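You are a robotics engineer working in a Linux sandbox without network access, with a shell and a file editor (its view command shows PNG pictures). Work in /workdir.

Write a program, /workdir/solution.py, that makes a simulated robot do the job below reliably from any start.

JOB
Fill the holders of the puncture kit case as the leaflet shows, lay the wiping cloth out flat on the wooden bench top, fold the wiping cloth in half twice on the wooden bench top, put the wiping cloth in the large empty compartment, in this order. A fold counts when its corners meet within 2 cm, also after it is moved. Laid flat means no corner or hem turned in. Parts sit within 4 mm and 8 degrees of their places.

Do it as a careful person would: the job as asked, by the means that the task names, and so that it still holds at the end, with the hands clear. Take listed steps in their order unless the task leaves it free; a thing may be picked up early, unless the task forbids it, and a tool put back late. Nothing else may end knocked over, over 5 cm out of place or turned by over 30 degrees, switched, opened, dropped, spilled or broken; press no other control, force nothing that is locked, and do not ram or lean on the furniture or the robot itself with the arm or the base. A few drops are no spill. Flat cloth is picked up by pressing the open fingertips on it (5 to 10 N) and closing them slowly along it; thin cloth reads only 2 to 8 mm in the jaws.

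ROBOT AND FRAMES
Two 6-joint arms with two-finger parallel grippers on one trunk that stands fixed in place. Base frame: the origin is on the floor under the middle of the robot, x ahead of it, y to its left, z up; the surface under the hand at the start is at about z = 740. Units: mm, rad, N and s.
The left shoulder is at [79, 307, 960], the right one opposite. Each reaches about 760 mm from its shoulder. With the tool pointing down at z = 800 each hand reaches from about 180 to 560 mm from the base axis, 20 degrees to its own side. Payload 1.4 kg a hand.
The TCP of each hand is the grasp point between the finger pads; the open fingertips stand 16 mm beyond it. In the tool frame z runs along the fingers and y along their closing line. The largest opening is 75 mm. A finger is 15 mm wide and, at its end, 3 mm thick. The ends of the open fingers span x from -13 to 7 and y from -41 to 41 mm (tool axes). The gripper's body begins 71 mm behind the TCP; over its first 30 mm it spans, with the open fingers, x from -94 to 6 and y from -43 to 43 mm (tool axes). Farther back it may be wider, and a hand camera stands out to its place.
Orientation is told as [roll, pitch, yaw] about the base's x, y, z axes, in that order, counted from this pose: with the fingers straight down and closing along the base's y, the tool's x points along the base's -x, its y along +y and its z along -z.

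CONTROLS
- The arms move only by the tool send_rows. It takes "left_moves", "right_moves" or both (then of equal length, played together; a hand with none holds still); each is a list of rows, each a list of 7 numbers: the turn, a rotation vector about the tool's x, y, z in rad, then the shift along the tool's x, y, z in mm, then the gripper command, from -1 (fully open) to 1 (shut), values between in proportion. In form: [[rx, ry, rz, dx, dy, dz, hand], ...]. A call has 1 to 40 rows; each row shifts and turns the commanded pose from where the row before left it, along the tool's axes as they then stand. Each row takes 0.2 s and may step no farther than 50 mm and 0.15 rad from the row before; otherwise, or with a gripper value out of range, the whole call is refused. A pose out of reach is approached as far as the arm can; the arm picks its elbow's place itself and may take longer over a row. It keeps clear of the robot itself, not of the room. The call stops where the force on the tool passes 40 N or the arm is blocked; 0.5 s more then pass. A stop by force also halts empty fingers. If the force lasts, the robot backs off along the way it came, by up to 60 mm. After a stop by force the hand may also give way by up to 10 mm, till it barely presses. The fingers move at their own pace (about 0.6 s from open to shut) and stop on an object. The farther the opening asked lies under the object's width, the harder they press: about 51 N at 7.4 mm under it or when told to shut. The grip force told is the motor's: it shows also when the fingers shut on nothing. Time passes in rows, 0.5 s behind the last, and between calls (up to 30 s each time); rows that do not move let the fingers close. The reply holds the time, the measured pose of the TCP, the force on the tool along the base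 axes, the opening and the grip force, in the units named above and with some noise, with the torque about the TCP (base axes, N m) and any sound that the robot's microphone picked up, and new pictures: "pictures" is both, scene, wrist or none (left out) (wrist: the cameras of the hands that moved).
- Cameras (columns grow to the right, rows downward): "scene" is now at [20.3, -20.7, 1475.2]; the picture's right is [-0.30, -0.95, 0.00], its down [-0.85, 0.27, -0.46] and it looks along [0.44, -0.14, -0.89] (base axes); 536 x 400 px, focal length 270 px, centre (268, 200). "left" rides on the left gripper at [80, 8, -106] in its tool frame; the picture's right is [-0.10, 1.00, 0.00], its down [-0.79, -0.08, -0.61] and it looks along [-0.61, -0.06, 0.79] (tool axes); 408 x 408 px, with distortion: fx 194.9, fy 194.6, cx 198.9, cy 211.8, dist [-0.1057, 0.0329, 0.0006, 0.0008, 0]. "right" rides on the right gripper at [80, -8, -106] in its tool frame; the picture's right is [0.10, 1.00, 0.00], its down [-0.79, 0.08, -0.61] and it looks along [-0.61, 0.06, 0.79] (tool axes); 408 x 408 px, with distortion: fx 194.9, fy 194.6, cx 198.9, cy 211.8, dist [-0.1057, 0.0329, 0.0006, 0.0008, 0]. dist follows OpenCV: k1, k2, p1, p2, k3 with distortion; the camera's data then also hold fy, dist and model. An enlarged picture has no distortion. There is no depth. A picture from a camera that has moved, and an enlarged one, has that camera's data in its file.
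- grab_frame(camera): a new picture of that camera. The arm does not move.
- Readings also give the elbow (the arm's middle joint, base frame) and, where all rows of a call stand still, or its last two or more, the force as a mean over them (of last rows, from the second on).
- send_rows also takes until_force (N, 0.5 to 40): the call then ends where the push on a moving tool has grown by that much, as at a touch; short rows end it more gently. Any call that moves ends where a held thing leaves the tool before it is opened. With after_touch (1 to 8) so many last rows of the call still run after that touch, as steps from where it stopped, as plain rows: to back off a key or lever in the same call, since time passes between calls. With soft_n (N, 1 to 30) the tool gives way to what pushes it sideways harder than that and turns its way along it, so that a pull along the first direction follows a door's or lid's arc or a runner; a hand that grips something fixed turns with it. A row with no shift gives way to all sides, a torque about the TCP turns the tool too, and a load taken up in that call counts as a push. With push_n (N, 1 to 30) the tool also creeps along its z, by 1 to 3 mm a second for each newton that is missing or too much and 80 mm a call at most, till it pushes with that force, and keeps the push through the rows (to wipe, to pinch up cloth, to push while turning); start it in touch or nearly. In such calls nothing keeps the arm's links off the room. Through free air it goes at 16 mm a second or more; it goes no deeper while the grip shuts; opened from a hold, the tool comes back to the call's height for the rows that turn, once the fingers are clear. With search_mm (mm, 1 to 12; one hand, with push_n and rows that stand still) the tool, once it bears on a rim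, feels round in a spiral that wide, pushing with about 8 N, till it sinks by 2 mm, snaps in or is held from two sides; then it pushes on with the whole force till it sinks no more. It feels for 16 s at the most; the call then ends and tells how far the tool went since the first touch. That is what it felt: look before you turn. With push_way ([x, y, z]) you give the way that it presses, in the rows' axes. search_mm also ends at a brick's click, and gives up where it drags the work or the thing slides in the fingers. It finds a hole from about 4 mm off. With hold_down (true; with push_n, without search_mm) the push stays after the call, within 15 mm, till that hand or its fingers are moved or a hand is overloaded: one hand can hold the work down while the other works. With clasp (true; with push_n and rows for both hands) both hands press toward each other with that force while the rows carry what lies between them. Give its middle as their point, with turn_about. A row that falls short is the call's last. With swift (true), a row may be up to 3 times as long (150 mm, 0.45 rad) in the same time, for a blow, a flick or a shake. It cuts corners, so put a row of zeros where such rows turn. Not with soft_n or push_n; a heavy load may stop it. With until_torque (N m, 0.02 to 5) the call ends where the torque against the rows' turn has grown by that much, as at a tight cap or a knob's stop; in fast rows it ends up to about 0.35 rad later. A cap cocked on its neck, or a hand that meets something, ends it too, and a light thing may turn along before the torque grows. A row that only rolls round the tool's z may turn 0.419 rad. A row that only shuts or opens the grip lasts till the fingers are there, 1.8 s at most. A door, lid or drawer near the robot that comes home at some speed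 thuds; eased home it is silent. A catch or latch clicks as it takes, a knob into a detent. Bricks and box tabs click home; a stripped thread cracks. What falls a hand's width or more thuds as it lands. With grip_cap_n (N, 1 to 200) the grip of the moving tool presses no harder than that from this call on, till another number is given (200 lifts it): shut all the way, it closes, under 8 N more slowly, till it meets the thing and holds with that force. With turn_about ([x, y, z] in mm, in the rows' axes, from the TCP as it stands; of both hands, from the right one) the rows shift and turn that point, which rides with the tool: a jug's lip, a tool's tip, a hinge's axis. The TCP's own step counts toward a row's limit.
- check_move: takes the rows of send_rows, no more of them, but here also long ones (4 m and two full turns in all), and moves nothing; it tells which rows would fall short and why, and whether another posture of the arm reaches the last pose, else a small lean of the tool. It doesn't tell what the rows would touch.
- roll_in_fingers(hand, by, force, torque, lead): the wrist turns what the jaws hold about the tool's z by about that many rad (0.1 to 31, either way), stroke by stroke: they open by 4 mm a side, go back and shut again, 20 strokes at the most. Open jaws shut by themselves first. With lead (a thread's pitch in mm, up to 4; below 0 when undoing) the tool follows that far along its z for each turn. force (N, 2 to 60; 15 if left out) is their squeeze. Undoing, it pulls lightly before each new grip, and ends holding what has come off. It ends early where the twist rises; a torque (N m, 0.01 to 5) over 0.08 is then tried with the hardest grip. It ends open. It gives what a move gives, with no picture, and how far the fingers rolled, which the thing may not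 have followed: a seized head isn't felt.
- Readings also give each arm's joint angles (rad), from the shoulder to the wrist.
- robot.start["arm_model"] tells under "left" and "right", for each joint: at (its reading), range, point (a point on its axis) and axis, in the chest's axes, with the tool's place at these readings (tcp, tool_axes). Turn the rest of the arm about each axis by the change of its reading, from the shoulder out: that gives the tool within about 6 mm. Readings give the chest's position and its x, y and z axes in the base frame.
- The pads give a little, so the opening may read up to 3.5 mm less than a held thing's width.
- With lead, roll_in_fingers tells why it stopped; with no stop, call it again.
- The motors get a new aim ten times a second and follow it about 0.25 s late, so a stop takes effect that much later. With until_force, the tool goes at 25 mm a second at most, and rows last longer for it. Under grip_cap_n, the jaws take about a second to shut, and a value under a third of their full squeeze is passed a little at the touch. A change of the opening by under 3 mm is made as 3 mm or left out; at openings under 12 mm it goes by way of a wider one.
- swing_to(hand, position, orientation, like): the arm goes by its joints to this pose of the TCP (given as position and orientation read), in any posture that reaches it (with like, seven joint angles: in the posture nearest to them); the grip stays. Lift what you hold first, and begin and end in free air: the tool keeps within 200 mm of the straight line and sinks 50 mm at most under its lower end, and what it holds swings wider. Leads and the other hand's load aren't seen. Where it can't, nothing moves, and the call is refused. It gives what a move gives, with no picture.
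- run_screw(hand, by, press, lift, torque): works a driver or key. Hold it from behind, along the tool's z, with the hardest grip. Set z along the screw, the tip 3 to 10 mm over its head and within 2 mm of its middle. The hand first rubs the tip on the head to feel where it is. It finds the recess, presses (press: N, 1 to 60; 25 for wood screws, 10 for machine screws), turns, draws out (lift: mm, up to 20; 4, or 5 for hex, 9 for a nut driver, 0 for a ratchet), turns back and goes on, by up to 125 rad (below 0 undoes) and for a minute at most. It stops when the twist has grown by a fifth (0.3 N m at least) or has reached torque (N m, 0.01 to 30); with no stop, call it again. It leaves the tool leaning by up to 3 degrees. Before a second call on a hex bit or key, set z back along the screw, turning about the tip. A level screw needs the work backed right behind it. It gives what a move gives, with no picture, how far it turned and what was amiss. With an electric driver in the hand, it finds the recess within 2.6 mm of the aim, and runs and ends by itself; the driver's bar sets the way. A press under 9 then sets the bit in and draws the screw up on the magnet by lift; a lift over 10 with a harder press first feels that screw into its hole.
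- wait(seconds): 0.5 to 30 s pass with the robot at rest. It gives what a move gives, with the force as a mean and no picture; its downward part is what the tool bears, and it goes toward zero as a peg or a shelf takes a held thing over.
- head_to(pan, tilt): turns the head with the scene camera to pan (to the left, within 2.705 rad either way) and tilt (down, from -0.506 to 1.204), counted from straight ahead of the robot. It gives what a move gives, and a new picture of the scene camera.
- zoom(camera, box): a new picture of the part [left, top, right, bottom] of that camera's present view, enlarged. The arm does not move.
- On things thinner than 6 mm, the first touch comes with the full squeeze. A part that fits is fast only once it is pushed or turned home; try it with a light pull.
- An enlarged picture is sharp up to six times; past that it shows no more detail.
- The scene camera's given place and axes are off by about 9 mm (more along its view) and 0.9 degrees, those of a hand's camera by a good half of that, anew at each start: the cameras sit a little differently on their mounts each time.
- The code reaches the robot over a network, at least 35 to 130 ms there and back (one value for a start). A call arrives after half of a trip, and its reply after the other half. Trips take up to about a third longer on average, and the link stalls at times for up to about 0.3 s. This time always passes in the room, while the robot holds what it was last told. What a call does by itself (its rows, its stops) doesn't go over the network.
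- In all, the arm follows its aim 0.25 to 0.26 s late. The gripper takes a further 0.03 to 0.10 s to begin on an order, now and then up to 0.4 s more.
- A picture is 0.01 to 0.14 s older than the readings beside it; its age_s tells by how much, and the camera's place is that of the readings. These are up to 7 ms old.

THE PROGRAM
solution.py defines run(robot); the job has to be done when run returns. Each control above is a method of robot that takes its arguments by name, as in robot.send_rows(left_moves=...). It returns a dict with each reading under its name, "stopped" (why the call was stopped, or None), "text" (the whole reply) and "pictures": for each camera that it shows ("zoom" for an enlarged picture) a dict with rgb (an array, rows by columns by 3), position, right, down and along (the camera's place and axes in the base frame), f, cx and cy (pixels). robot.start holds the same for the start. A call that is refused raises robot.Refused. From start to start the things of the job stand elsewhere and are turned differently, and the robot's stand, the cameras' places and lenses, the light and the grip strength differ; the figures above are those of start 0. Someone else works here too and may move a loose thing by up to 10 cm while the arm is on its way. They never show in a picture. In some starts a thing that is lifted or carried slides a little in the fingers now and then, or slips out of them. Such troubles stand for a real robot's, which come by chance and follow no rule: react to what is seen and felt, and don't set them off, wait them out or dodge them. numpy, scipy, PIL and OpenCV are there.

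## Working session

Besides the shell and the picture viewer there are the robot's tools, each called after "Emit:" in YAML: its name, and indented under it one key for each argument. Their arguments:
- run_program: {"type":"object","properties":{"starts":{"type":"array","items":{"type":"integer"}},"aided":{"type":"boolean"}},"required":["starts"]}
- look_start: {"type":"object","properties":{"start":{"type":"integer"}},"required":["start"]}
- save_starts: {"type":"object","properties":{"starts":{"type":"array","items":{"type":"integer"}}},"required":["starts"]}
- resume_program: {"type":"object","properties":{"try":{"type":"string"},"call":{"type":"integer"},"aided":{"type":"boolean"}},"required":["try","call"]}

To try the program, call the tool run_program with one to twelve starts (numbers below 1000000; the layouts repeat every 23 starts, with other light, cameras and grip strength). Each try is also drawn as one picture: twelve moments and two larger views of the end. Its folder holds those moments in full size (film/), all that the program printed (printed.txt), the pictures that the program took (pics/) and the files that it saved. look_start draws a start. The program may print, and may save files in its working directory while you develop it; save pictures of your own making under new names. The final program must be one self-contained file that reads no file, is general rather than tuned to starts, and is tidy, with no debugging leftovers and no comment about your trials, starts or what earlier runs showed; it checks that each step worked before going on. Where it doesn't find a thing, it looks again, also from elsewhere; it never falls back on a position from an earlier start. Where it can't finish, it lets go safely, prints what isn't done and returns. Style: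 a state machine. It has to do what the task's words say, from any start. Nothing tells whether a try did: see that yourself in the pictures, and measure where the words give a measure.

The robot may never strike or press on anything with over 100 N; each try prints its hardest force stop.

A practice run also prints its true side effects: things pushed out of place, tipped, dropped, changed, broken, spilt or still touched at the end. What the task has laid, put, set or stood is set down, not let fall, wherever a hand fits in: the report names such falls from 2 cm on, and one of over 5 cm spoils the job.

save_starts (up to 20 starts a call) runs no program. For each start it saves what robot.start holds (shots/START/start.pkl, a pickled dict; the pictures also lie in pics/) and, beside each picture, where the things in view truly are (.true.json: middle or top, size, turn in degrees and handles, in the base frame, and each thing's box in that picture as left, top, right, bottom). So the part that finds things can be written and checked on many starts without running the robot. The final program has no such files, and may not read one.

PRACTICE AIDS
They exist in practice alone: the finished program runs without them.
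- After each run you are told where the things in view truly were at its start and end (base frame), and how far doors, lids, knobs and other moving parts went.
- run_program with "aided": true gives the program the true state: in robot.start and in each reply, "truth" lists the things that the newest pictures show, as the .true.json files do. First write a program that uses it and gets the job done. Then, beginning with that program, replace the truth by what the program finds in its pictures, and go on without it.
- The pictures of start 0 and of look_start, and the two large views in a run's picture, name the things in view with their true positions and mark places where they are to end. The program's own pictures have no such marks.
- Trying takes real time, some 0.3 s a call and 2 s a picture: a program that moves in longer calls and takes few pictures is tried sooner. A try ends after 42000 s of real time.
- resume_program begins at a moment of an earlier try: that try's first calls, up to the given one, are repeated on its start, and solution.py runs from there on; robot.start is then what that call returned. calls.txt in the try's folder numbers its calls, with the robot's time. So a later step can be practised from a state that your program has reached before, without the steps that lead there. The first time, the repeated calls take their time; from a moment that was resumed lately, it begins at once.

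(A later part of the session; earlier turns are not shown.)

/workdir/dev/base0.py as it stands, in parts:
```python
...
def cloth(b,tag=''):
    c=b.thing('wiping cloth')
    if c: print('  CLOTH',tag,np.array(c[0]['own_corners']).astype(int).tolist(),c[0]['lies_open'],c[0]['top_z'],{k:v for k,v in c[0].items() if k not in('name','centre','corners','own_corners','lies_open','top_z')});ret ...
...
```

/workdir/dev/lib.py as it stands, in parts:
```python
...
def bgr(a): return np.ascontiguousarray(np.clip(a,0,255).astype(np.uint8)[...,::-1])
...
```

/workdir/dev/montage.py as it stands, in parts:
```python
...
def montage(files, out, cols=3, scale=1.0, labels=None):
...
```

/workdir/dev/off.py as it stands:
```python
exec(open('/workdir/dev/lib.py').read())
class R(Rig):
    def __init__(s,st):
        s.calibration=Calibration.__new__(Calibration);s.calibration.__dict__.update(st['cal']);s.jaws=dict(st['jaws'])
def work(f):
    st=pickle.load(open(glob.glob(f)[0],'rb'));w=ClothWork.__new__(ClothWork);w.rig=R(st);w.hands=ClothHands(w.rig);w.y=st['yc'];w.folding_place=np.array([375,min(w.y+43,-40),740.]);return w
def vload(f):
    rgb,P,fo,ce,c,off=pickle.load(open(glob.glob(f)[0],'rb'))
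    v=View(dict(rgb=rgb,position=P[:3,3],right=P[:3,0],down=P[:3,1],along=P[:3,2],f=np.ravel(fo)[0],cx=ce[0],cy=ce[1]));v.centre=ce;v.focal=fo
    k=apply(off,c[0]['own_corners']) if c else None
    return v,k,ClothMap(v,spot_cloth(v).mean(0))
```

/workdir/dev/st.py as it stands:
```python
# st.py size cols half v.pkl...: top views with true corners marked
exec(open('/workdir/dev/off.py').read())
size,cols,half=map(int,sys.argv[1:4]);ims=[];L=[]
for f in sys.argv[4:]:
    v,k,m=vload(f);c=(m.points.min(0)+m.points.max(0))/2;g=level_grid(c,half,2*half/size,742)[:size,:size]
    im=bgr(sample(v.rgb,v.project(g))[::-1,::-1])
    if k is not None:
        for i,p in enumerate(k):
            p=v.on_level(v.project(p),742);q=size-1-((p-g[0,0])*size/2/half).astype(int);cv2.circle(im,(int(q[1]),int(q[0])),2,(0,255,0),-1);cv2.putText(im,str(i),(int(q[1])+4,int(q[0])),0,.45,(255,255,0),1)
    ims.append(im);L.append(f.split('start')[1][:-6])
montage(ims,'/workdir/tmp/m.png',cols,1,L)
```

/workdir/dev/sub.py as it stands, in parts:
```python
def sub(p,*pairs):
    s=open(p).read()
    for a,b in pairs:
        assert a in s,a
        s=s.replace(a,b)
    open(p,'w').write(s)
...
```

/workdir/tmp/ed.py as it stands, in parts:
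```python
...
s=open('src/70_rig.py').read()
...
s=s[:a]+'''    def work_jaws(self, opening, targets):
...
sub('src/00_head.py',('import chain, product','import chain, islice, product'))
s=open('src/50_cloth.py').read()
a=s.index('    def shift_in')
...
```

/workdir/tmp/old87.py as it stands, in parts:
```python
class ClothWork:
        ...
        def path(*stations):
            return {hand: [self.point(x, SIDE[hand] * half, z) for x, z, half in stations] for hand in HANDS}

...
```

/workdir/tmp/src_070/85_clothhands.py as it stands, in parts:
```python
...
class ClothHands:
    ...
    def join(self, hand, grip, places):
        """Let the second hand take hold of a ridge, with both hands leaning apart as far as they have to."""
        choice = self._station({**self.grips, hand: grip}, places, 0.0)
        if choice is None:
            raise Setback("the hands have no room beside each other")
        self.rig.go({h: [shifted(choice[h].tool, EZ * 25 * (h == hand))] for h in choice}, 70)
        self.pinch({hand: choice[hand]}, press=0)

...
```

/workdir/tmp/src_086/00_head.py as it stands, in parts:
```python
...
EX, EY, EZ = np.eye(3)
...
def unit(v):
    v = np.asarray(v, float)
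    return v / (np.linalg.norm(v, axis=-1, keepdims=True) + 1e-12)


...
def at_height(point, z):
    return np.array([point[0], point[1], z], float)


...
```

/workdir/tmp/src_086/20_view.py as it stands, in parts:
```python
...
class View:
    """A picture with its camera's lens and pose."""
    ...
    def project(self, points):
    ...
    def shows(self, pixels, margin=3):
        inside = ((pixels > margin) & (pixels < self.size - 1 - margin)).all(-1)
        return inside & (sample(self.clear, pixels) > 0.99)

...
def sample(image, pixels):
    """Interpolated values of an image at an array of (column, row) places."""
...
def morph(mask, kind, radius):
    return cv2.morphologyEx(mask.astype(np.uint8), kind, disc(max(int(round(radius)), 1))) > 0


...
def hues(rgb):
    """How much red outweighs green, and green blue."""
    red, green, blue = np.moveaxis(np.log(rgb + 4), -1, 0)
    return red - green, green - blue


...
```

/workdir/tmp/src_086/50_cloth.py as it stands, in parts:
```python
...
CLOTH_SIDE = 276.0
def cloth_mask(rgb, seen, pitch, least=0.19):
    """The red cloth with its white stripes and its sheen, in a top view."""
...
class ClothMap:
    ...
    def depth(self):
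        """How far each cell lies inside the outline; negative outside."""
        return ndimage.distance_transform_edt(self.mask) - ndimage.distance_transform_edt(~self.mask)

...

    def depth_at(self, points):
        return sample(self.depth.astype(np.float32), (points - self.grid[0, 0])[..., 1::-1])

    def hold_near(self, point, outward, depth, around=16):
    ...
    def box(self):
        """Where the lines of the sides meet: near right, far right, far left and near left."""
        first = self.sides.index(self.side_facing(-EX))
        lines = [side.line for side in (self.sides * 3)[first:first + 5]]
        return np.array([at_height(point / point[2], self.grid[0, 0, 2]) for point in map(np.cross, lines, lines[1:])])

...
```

View /workdir/tmp/m.png

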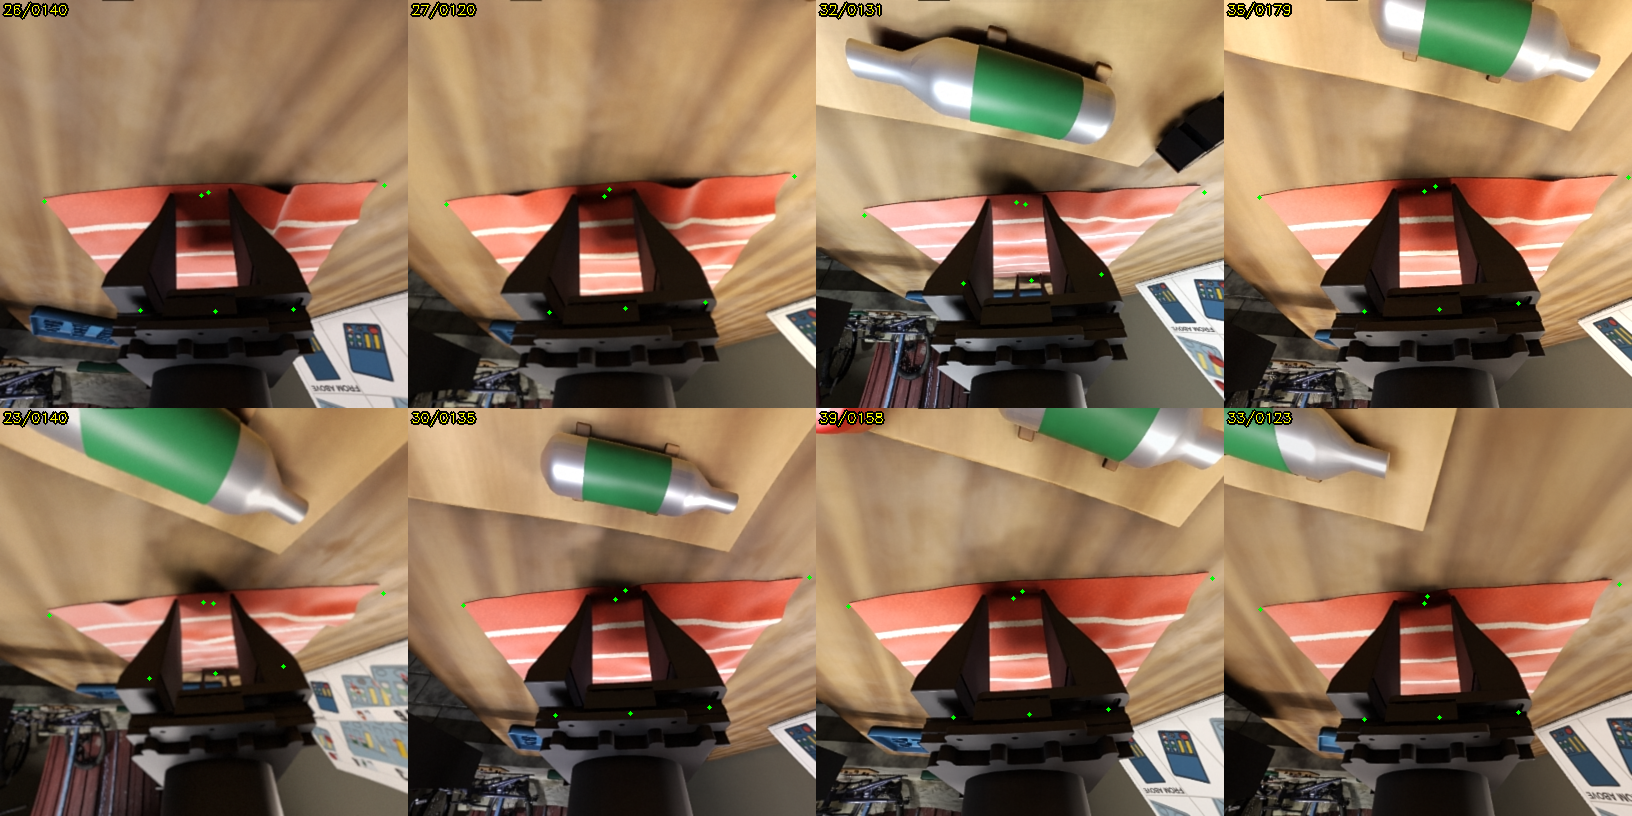

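```bash
cd /workdir && cat > tmp/pm.py <<'E'
exec(open('/workdir/dev/off.py').read())
import json,re
ims=[];L=[]
for D in sys.argv[1:]:
    txt=open(D+'/printed.txt').read();m=re.search(r'\[(\d+) \d+s\] STATE fold_once',txt)
    if not m: continue
    fs=[f for f in sorted(glob.glob(D+'/*press.pkl')) if int(f.split('/')[-1][:4])>int(m[1])][:2]
    res=re.findall(r'CLOTH pairs (.*)',txt)[0]
    out=[]
    for f,h in zip(fs,'lr'):
        rgb,P,fo,ce,k,t=pickle.load(open(f,'rb'))
        d=json.load(open(sorted(glob.glob(D+'/pics/*%s.json'%('left' if h=='l' else 'right')))[0]))
        v=View(dict(rgb=rgb,position=P[:3,3],right=P[:3,0],down=P[:3,1],along=P[:3,2],f=fo[0],cx=ce[0],cy=ce[1],dist=d['dist']));v.centre=ce;v.focal=fo
        a,b=(k[3],k[0]) if h=='l' else (k[2],k[1])
        al=unit(at_height(b-a,0));ow=np.cross(EZ,al)*(1 if h=='l' else -1)
        S,N=np.arange(-170,171.),np.arange(-60,45,.5)
        g=at_height(t,742)+S[:,None,None]*al+N[None,:,None]*ow
        px=v.project(g);seen=v.shows(px);im=sample(v.smooth,px);red=cloth_mask(im,seen,1.0)
        edge=np.array([N[np.nonzero(r)[0].max()] if r.any() else np.nan for r in red])
        ends=[]
        for dep in (0,-15,-35):
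            j=np.searchsorted(N,dep);s=S[red[:,j]];ends.append((s.min(),s.max()))
        e=ndimage.gaussian_filter1d(np.nan_to_num(edge,nan=10),3,order=1)
        w=lambda lo,hi:np.sum(np.sqrt(1+(1.7*e[(S>lo)&(S<hi)])**2)-1)
        out.append('%s L%3d mids %s len %s wave %.1f %.1f'%(h,np.linalg.norm(b-a),[float(sum(x)/2) for x in ends],[int(x[1]-x[0]) for x in ends],w(-120,-28),w(28,120)))
        o=bgr(im).copy();o[red^morph(red,cv2.MORPH_ERODE,1)]=(0,255,0);ims.append(np.ascontiguousarray(o.transpose(1,0,2)[::-2]));L.append(D.split('start')[1]+h)
    print(D.split('start')[1],res,'\n   ','\n    '.join(out))
montage(ims,'/workdir/tmp/m.png',4,1,L)
E
python3 tmp/pm.py runs/090* runs/08[789]*
```

```text
23 -1 -3 -2|0 -3 -4 
    l L272 mids [4.5, 5.5, 11.0] len [251, 253, 264] wave 1.1 0.6
    r L274 mids [0.5, 1.0, 3.0] len [265, 260, 252] wave 7.1 14.6
26 2 16 -6|-33 16 -1 
    l L262 mids [3.0, 3.0, 7.0] len [254, 254, 260] wave 1.4 7.4
    r L271 mids [4.0, 1.0, 1.0] len [260, 258, 256] wave 25.1 43.1
27 1 3 0|-23 3 -3 
    l L262 mids [2.5, 3.5, 2.5] len [255, 259, 251] wave 1.1 9.3
    r L274 mids [6.5, 5.5, 5.0] len [267, 263, 260] wave 14.0 6.7
30 0 -7 -2|-1 -4 -5 
    l L269 mids [5.5, 6.0, 9.0] len [267, 268, 274] wave 0.5 0.7
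    r L275 mids [3.5, 2.0, 2.5] len [271, 266, 265] wave 12.0 11.5
31 -3 -9 -2|1 -4 -4 
    l L273 mids [4.0, 4.0, 3.0] len [264, 264, 260] wave 0.3 0.5
    r L270 mids [3.0, 1.5, 4.0] len [270, 265, 258] wave 64.0 7.5
32 2 8 -6|-34 10 -1 
    l L270 mids [7.0, 7.0, 10.0] len [250, 252, 230] wave 11.8 1.5
    r L274 mids [-2.5, -18.0, 0.0] len [261, 222, 236] wave 9.1 59.1
33 1 -7 -2|1 -2 -4 
    l L271 mids [1.5, 2.5, 2.0] len [259, 261, 260] wave 0.3 0.3
    r L273 mids [1.5, 2.0, 0.0] len [269, 268, 266] wave 11.9 22.3
35 6 -2 -2|-22 5 -4 
    l L270 mids [6.0, 6.0, -6.0] len [258, 258, 220] wave 1.9 1.1
    r L268 mids [-1.0, -2.5, -1.0] len [272, 265, 258] wave 5.9 8.9
39 0 -5 -2|-2 -3 -3 
    l L272 mids [5.0, 6.0, 3.5] len [262, 264, 261] wave 0.9 0.3
    r L273 mids [2.5, 0.0, 1.5] len [267, 262, 255] wave 25.2 5.9
40 6 -2 -11|-1 3 -4 
    l L269 mids [2.0, 3.5, 2.5] len [258, 259, 257] wave 0.4 2.1
    r L269 mids [-0.5, -2.0, 2.5] len [269, 258, 253] wave 8.6 9.4
13 1 -7 -2|-3 -2 -2 
    l L269 mids [3.0, 4.0, -0.5] len [256, 258, 249] wave 1.1 0.5
    r L275 mids [0.5, -0.5, -6.5] len [265, 259, 233] wave 17.1 66.8
13 1 -8 -2|-5 -2 -3 
    l L269 mids [2.0, 3.0, -1.0] len [256, 258, 248] wave 0.8 0.6
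    r L275 mids [-2.5, -4.0, -1.0] len [265, 258, 242] wave 16.8 70.3
13 -9 -17 0|-2 -9 -2 
    l L269 mids [2.5, 4.0, -1.0] len [255, 258, 250] wave 1.2 0.6
    r L275 mids [5.5, -36.5, -4.0] len [265, 177, 238] wave 15.9 70.7
```

View /workdir/tmp/m.png

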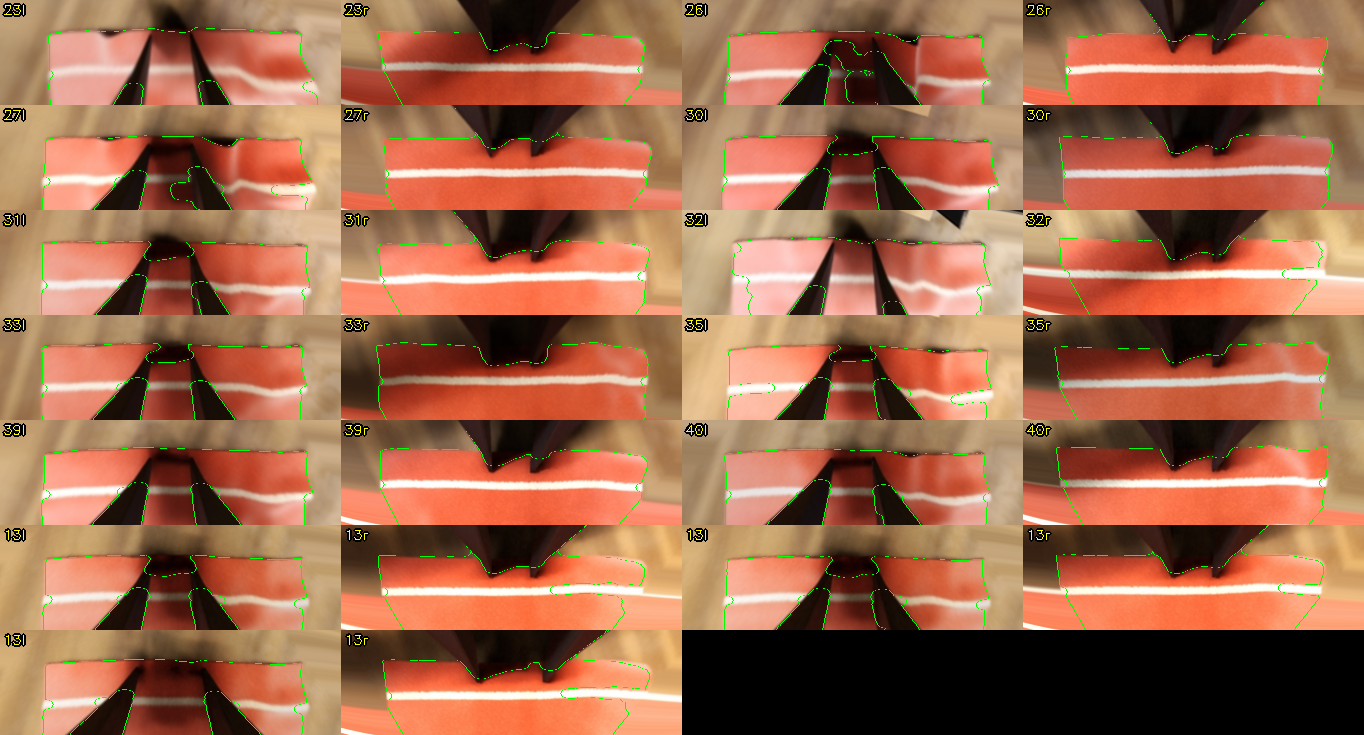

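```bash
cd /workdir && cat > tmp/pm2.py <<'E'
exec(open('/workdir/dev/off.py').read())
import json,re
for D in sys.argv[1:]:
    txt=open(D+'/printed.txt').read();m=re.search(r'\[(\d+) \d+s\] STATE fold_once',txt)
    if not m: continue
    n=int(m[1]);aft=lambda p:[f for f in sorted(glob.glob(D+p)) if int(f.split('/')[-1][:4])>n]
    v,k,c=vload(aft('/*_v.pkl')[0]);right,left=c.box.reshape(2,2,3).mean(1)
    sh=[np.array(x.split(),float) for x in re.findall(r'shift_in \[(.*?)\]',txt[m.end():])[:2]]
    o=[]
    for f,h,p,s,(a,b) in zip(aft('/*press.pkl'),'lr',(left,right),sh,((k[3],k[0]),(k[2],k[1]))):
        t=pickle.load(open(f,'rb'))[5];al=unit(at_height(b-a,0))
        o.append('%s box %5.1f shift %5.1f press %5.1f z %4.1f L %d'%(h,(p-(a+b)/2)@al,s[:2]@al[:2],(t-p)@al-s[:2]@al[:2]-3*(h=='r'),t[2]-740,np.linalg.norm(c.box[2]-c.box[3]) if h=='l' else np.linalg.norm(c.box[0]-c.box[1])))
    print(D.split('start')[1],' | '.join(o))
E
python3 tmp/pm2.py runs/090*; grep -A22 "STATE fold_once" runs/090_start32/printed.txt | cut -c1-150
```

```text
23 l box  -3.5 shift  -0.9 press  -2.7 z -0.2 L 268 | r box  -0.5 shift   0.4 press  -4.6 z -3.5 L 274
26 l box  -3.0 shift   0.1 press  -2.1 z -0.4 L 263 | r box   1.3 shift  -1.9 press  -6.8 z -4.6 L 275
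27 l box   1.2 shift  -0.9 press  -4.5 z  0.7 L 269 | r box  -2.4 shift  -0.5 press  -6.9 z -2.4 L 275
30 l box  -1.6 shift  -1.4 press  -4.6 z  0.8 L 271 | r box  -1.7 shift   0.6 press  -5.5 z  0.4 L 275
31 l box   0.0 shift  -1.1 press  -3.5 z -0.3 L 271 | r box  -0.7 shift   0.9 press  -4.0 z -0.7 L 272
32 l box  -3.8 shift  -0.3 press  -3.0 z -1.3 L 268 | r box  -2.4 shift  -1.1 press  -2.7 z -1.6 L 272
33 l box   0.2 shift  -0.8 press  -2.3 z -1.6 L 267 | r box   2.7 shift  -0.7 press  -5.2 z -0.0 L 276
35 l box  -3.7 shift  -0.8 press  -3.6 z -1.3 L 267 | r box   1.8 shift  -1.4 press  -2.4 z -1.2 L 275
39 l box  -4.6 shift  -0.2 press  -2.2 z  0.4 L 271 | r box   1.9 shift   0.3 press  -4.5 z -2.6 L 275
40 l box  -2.2 shift  -0.3 press  -1.8 z -0.3 L 268 | r box   5.8 shift   0.8 press  -5.5 z -2.2 L 277
[117 157s] STATE fold_once
[120 158s] CLOTH 73 u 0.6 0.99 top 9 510 -77 3|604 -330 1|348 -428 4|256 -172 1
  ~[121 163s] lag left [-0.5  -0.68 -0.14 -3.1  -0.23 -7.79] [-5.8  5.9 -0.7] [] None
  ~[122 163s] lag left [-0.04 -0.16 -0.01 -1.06 -0.59  0.26] [-2.5  2.1 -0.4] [] None
  ~[123 166s] lag right [ 0.2  -0.23 -0.56  4.48 -2.07  1.12] [-4.5  1.2  0. ] [] None
  ~[124 167s] lag left [-0.04 -0.27  0.1  -1.8  -0.67 -0.94] [-0.9  0.7  0.6] [] None
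  ~[124 167s] lag right [-0.22 -0.54 -0.4  -1.41 -0.4  -0.97] [ 1.  -0.6  0.2] [] None
[125 167s] shift_in [-2.07  4.77  0.04 -2.76] 0.44
[126 167s] shift_in [-1.13 -0.19  0.36 -2.18] 0.56
  ~[127 169s] lag left [-0.07 -0.4   0.06 -3.37 -0.46 -0.16] [-1.6  0.9  0.9] [] None
  ~[127 169s] lag right [-0.01 -0.27  0.12 -1.5   0.57 -2.01] [0.1 0.  0.3] [] None
  ~[127 169s] ease [-0.65  3.01 -3.42] 3.09
  ~[128 170s] lag left [ 0.03 -0.05  0.33 -1.58 -0.86  1.98] [-0.7  1.3 -0.2] [] None
  ~[128 170s] ease [0.65 0.11 2.28] 0.71
  ~[128 170s] ease [-1.03  1.24 -4.11] 1.62
  ~[129 171s] lag right [ 0.27 -0.07  0.22 -0.84  0.14 -1.53] [-0.9  0.7  0.5] [] None
  ~[129 171s] ease [ 0.37 -0.16  0.09] 0.44
  ~[130 173s] lag left [ -1.16  -5.13   1.35 -32.46   3.06 -24.65] [-4.3  5.1  8.3] [] None
  ~[130 173s] lag right [ -2.35   0.15   0.11  -1.88   9.79 -18.6 ] [0.2 0.3 7.3] [] None
[131 173s] CLOTH mid l -5.55
[133 173s] CLOTH mid r -4.87
  ~[135 181s] lag left [ -1.3   -5.59   1.27 -34.71   5.2  -24.26] [0.5 0.4 8.4] ['grip_cap_n'] None
  ~[135 181s] lag right [ -2.69  -0.08   0.23  -2.67  11.32 -18.47] [-0.9 -0.2  6.8] ['grip_cap_n'] None
```

```bash
cd /workdir && cat dev/sub.py && grep -n "def hues" -A8 src/20_view.py && grep -n "def sample" -A10 src/20_view.py && python3 - <<'E'
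import sys;sys.path.insert(0,'dev')
from sub import *
sub('src/50_cloth.py','''    def depth_at(self, points):
        return sample(self.depth.astype(np.float32), (points - self.grid[0, 0])[..., 1::-1])
''','''    def _at(self, field, points):
        return sample(field.astype(np.float32), (points - self.grid[0, 0])[..., 1::-1])

    def depth_at(self, points):
        return self._at(self.depth, points)

    def halfway(self, point, way):
        """The middle of a line across the flat cloth. What the line lacks in length lies in waves, told by their sheen."""
        line = point + np.outer(np.arange(-180, 180), way)
        line = line[self.depth_at(line) > 0]
        redness = self._at(ndimage.gaussian_filter(hues(self.rgb)[0], 2), line)
        waves = ((redness / np.median(redness) - 1) ** 2 + 1e-4) * (self.depth_at(line) > 6)
        run = np.cumsum(1 + max(CLOTH_SIDE - len(line), 0) * waves / waves.sum())
        return line[np.searchsorted(run, run[-1] / 2)]
''')
E
cat > tmp/pm3.py <<'E'
exec(open('/workdir/dev/off.py').read())
import json,re
for D in sys.argv[1:]:
    txt=open(D+'/printed.txt').read();m=re.search(r'\[(\d+) \d+s\] STATE fold_once',txt)
    if not m: continue
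    n=int(m[1]);aft=lambda p:[f for f in sorted(glob.glob(D+p)) if int(f.split('/')[-1][:4])>n]
    v,k,c=vload(aft('/*_v.pkl')[0]);right,left=c.box.reshape(2,2,3).mean(1);along=unit(left-right);o=[]
    for h,p,s,(a,b) in zip('lr',(left,right),(-1,1),((k[3],k[0]),(k[2],k[1]))):
        al=unit(at_height(b-a,0));q=[(c.halfway(p+along*s*d,np.cross(along,EZ))-(a+b)/2)@al for d in (15,25)]
        o.append('%s box %5.1f half %5.1f %5.1f if-far %4.1f'%(h,(p-(a+b)/2)@al,*q,(276-np.linalg.norm(b-a))/2))
    print('%3s'%D.split('start')[1],' | '.join(o),re.findall(r'CLOTH pairs (.*)',txt)[:1])
E
python3 tmp/pm3.py runs/090* runs/086*
```

```text
def sub(p,*pairs):
    s=open(p).read()
    for a,b in pairs:
        assert a in s,a
        s=s.replace(a,b)
    open(p,'w').write(s)
def between(p,a,b,new):
    s=open(p).read();i=s.index(a);j=s.index(b,i) if b else len(s)
    open(p,'w').write(s[:i]+new+s[j:])
206:def hues(rgb):
207-    """How much red outweighs green, and green blue."""
208-    red, green, blue = np.moveaxis(np.log(rgb + 4), -1, 0)
209-    return red - green, green - blue
210-
211-
212-def is_wood(rgb):
213-    redness, warmth = hues(rgb)
214-    return (warmth > 0.1) & (warmth < 0.6) & (redness > -0.03) & (redness < 0.1 + 0.8 * warmth)
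101:def sample(image, pixels):
102-    """Interpolated values of an image at an array of (column, row) places."""
103-    grid = np.asarray(pixels, np.float32)
104-    if grid.size == 0:
105-        return np.zeros(grid.shape[:-1] + image.shape[2:], np.float32)
106-    values = cv2.remap(image, grid if grid.ndim == 3 else grid.reshape(-1, 1, 2), None,
107-                       cv2.INTER_LINEAR, borderMode=cv2.BORDER_REPLICATE)
108-    return values.reshape(grid.shape[:-1] + image.shape[2:])
109-
110-
111-def profiles(image, pixels, normals, offsets):Traceback (most recent call last):
  File "<stdin>", line 3, in <module>
  File "/workdir/dev/sub.py", line 3, in sub
    for a,b in pairs:
        ^^^
ValueError: too many values to unpack (expected 2)
Traceback (most recent call last):
  File "/workdir/tmp/pm3.py", line 9, in <module>
    al=unit(at_height(b-a,0));q=[(c.halfway(p+along*s*d,np.cross(along,EZ))-(a+b)/2)@al for d in (15,25)]
                                  ^^^^^^^^^
AttributeError: 'ClothMap' object has no attribute 'halfway'
```

```bash
cd /workdir && python3 - <<'E'
import sys;sys.path.insert(0,'dev')
from sub import *
sub('src/50_cloth.py',('''    def depth_at(self, points):
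        return sample(self.depth.astype(np.float32), (points - self.grid[0, 0])[..., 1::-1])
''','''    def _at(self, field, points):
        return sample(field.astype(np.float32), (points - self.grid[0, 0])[..., 1::-1])

    def depth_at(self, points):
        return self._at(self.depth, points)

    def halfway(self, point, way):
        """The middle of a line across the flat cloth. What the line lacks in length lies in waves, told by their sheen."""
        line = point + np.outer(np.arange(-180, 180), way)
        line = line[self.depth_at(line) > 0]
        redness = self._at(ndimage.gaussian_filter(hues(self.rgb)[0], 2), line)
        waves = ((redness / np.median(redness) - 1) ** 2 + 1e-4) * (self.depth_at(line) > 6)
        run = np.cumsum(1 + max(CLOTH_SIDE - len(line), 0) * waves / waves.sum())
        return line[np.searchsorted(run, run[-1] / 2)]
'''))
E
python3 tmp/pm3.py runs/090* runs/086*
```

```text
 23 l box  -3.5 half  -4.0  -2.7 if-far  2.0 | r box  -0.5 half   0.6   1.7 if-far  0.8 ['-1 -3 -2|0 -3 -4']
 26 l box  -3.0 half   3.5   1.8 if-far  6.7 | r box   1.3 half   0.8   0.5 if-far  2.2 ['2 16 -6|-33 16 -1']
 27 l box   1.2 half   4.2   4.1 if-far  6.6 | r box  -2.4 half   0.0   0.3 if-far  0.7 ['1 3 0|-23 3 -3']
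 30 l box  -1.6 half  -0.7   0.2 if-far  3.2 | r box  -1.7 half  -0.3  -0.0 if-far  0.4 ['0 -7 -2|-1 -4 -5']
 31 l box   0.0 half   0.9   0.8 if-far  1.2 | r box  -0.7 half   0.6  -0.1 if-far  2.8 ['-3 -9 -2|1 -4 -4']
 32 l box  -3.8 half  -2.8  -2.9 if-far  2.8 | r box  -2.4 half  -2.2  -3.1 if-far  0.6 ['2 8 -6|-34 10 -1']
 33 l box   0.2 half  -1.8  -1.7 if-far  2.0 | r box   2.7 half   2.8   3.8 if-far  1.2 ['1 -7 -2|1 -2 -4']
 35 l box  -3.7 half  -0.4  -1.3 if-far  2.7 | r box   1.8 half   2.0   1.1 if-far  3.6 ['6 -2 -2|-22 5 -4']
 39 l box  -4.6 half  -2.4  -2.3 if-far  1.9 | r box   1.9 half   2.8   1.7 if-far  0.8 ['0 -5 -2|-2 -3 -3']
 40 l box  -2.2 half  -1.7  -1.4 if-far  3.1 | r box   5.8 half   2.5   2.4 if-far  3.4 ['6 -2 -11|-1 3 -4']
 11 l box  -2.9 half  -0.5  -0.2 if-far  2.1 | r box   3.4 half   4.5   4.6 if-far  3.9 ['9 -6 0|-4 2 -3']
 13 l box  -1.0 half  -1.2  -0.3 if-far  3.1 | r box   0.4 half   1.7   1.9 if-far  0.2 ['-12 -21 -1|-2 -7 -2']
 18 l box  -1.2 half   2.7   2.6 if-far  5.0 | r box  -4.7 half   1.7  -1.1 if-far  9.3 ['-4 -3 -11|-11 0 -2']
 19 l box   0.3 half  -1.1  -0.8 if-far  5.1 | r box   4.0 half   4.1   3.2 if-far  2.2 ['2 -7 -2|1 1 -5']
  2 l box  -0.7 half  -0.6  -1.6 if-far  3.2 | r box   3.6 half   5.9   5.1 if-far  3.4 ['4 -6 -5|-2 1 -3']
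 20 l box  -2.8 half  -2.6  -2.5 if-far  0.7 | r box  -1.1 half   0.4   1.8 if-far  0.7 ['-9 -14 -1|0 -9 -2']
 22 l box  -3.9 half  -1.8  -1.8 if-far  2.5 | r box  -1.2 half   1.2   0.5 if-far  0.9 ['-3 -9 -2|-1 -7 -4']
  5 l box  -2.3 half   0.6  -0.5 if-far  1.5 | r box   0.4 half   1.7   0.9 if-far  1.7 ['1 -7 -2|-3 -3 -3']
  6 l box  -3.2 half  -3.2  -3.2 if-far  3.0 | r box  -1.7 half  -0.2   0.2 if-far  0.9 ['2 -6 -2|-4 -4 -4']
```

```bash
cd /workdir && grep -B12 -m1 SETBACK runs/090_start24/printed.txt | cut -c1-170; grep -m1 SETBACK runs/090_start32/printed.txt | cut -c1-220; python3 dev/st.py 330 4 180 runs/090_start38/{0145,0160,0174,0188}_v.pkl runs/090_start40/{0160,0201,0225}_v.pkl runs/090_start35/0229_v.pkl
```

```text
[24 24s] mount after [ 0.   -0.01  0.01  0.01 -0.02  0.03  3.63 -6.28 -3.03 -1.22 -0.12 -1.1  -0.   -0.01 -0.    3.23 -4.1  -0.96 -0.    0.    0.  ] 2.75
  ~[25 28s] lag left [-0.02 -0.64  0.37 -3.24  0.01 -0.11] [0.3 0.  2.4] [] None
  ~[26 31s] lag right [ 0.17  0.12 -0.01  1.36  0.83 -1.88] [-2.1 -0.6 -1. ] [] None
[27 31s] sight right 0.99 9.28 [ 1.78 -4.92  5.24 14.77 13.63  5.76]
  ~[28 34s] lag right [-0.21 -0.13 -0.1  -1.35  1.02  1.58] [0.8 0.7 0.2] [] None
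[29 34s] sight right 0.94 1.97 [ 0.53 -0.2   0.    0.08  6.56  1.36]
  ~[30 36s] lag right [-0.34 -0.11  0.24 -0.92  1.16  1.5 ] [2.2 0.8 0.7] [] None
[31 36s] sight right 0.98 2.62 [-0.04 -0.34  0.27  1.19 -1.99  0.4 ]
  ~[32 39s] lag right [-0.06  0.18 -0.72 -0.68 -0.44  1.17] [ 0.4  1.3 -0.4] [] None
[33 39s] sight right 0.93 0.72 [ 0.34  0.15 -0.08  1.   -0.07  0.27]
[34 41s] NOTE send_rows {'right hand out of reach, approached as far as the arm can': 'row 6 (row 6: joint 4 at its end (1 is at the shoulder); short by 7.0 mm and 0.052 
  ~[34 41s] lag right [-0.18 -2.39 -0.71  7.79 -3.51 -2.98] [-6.9 -3.7 -1.5] [] right hand out of reach, approached as far as the arm can: row 6 (row 6: joint 4 at its en
[34 41s] SETBACK a move was stopped: right hand out of reach, approached as far as the arm can: row 6 (row 6: joint 4 at its end (1 is at the shoulder); short by 7.0 mm a
[15 14s] SETBACK a move was stopped: left hand out of reach, approached as far as the arm can: row 6 (row 6: the arm can't take that pose from this posture; short by 3.0 mm and 0.017 rad)
```

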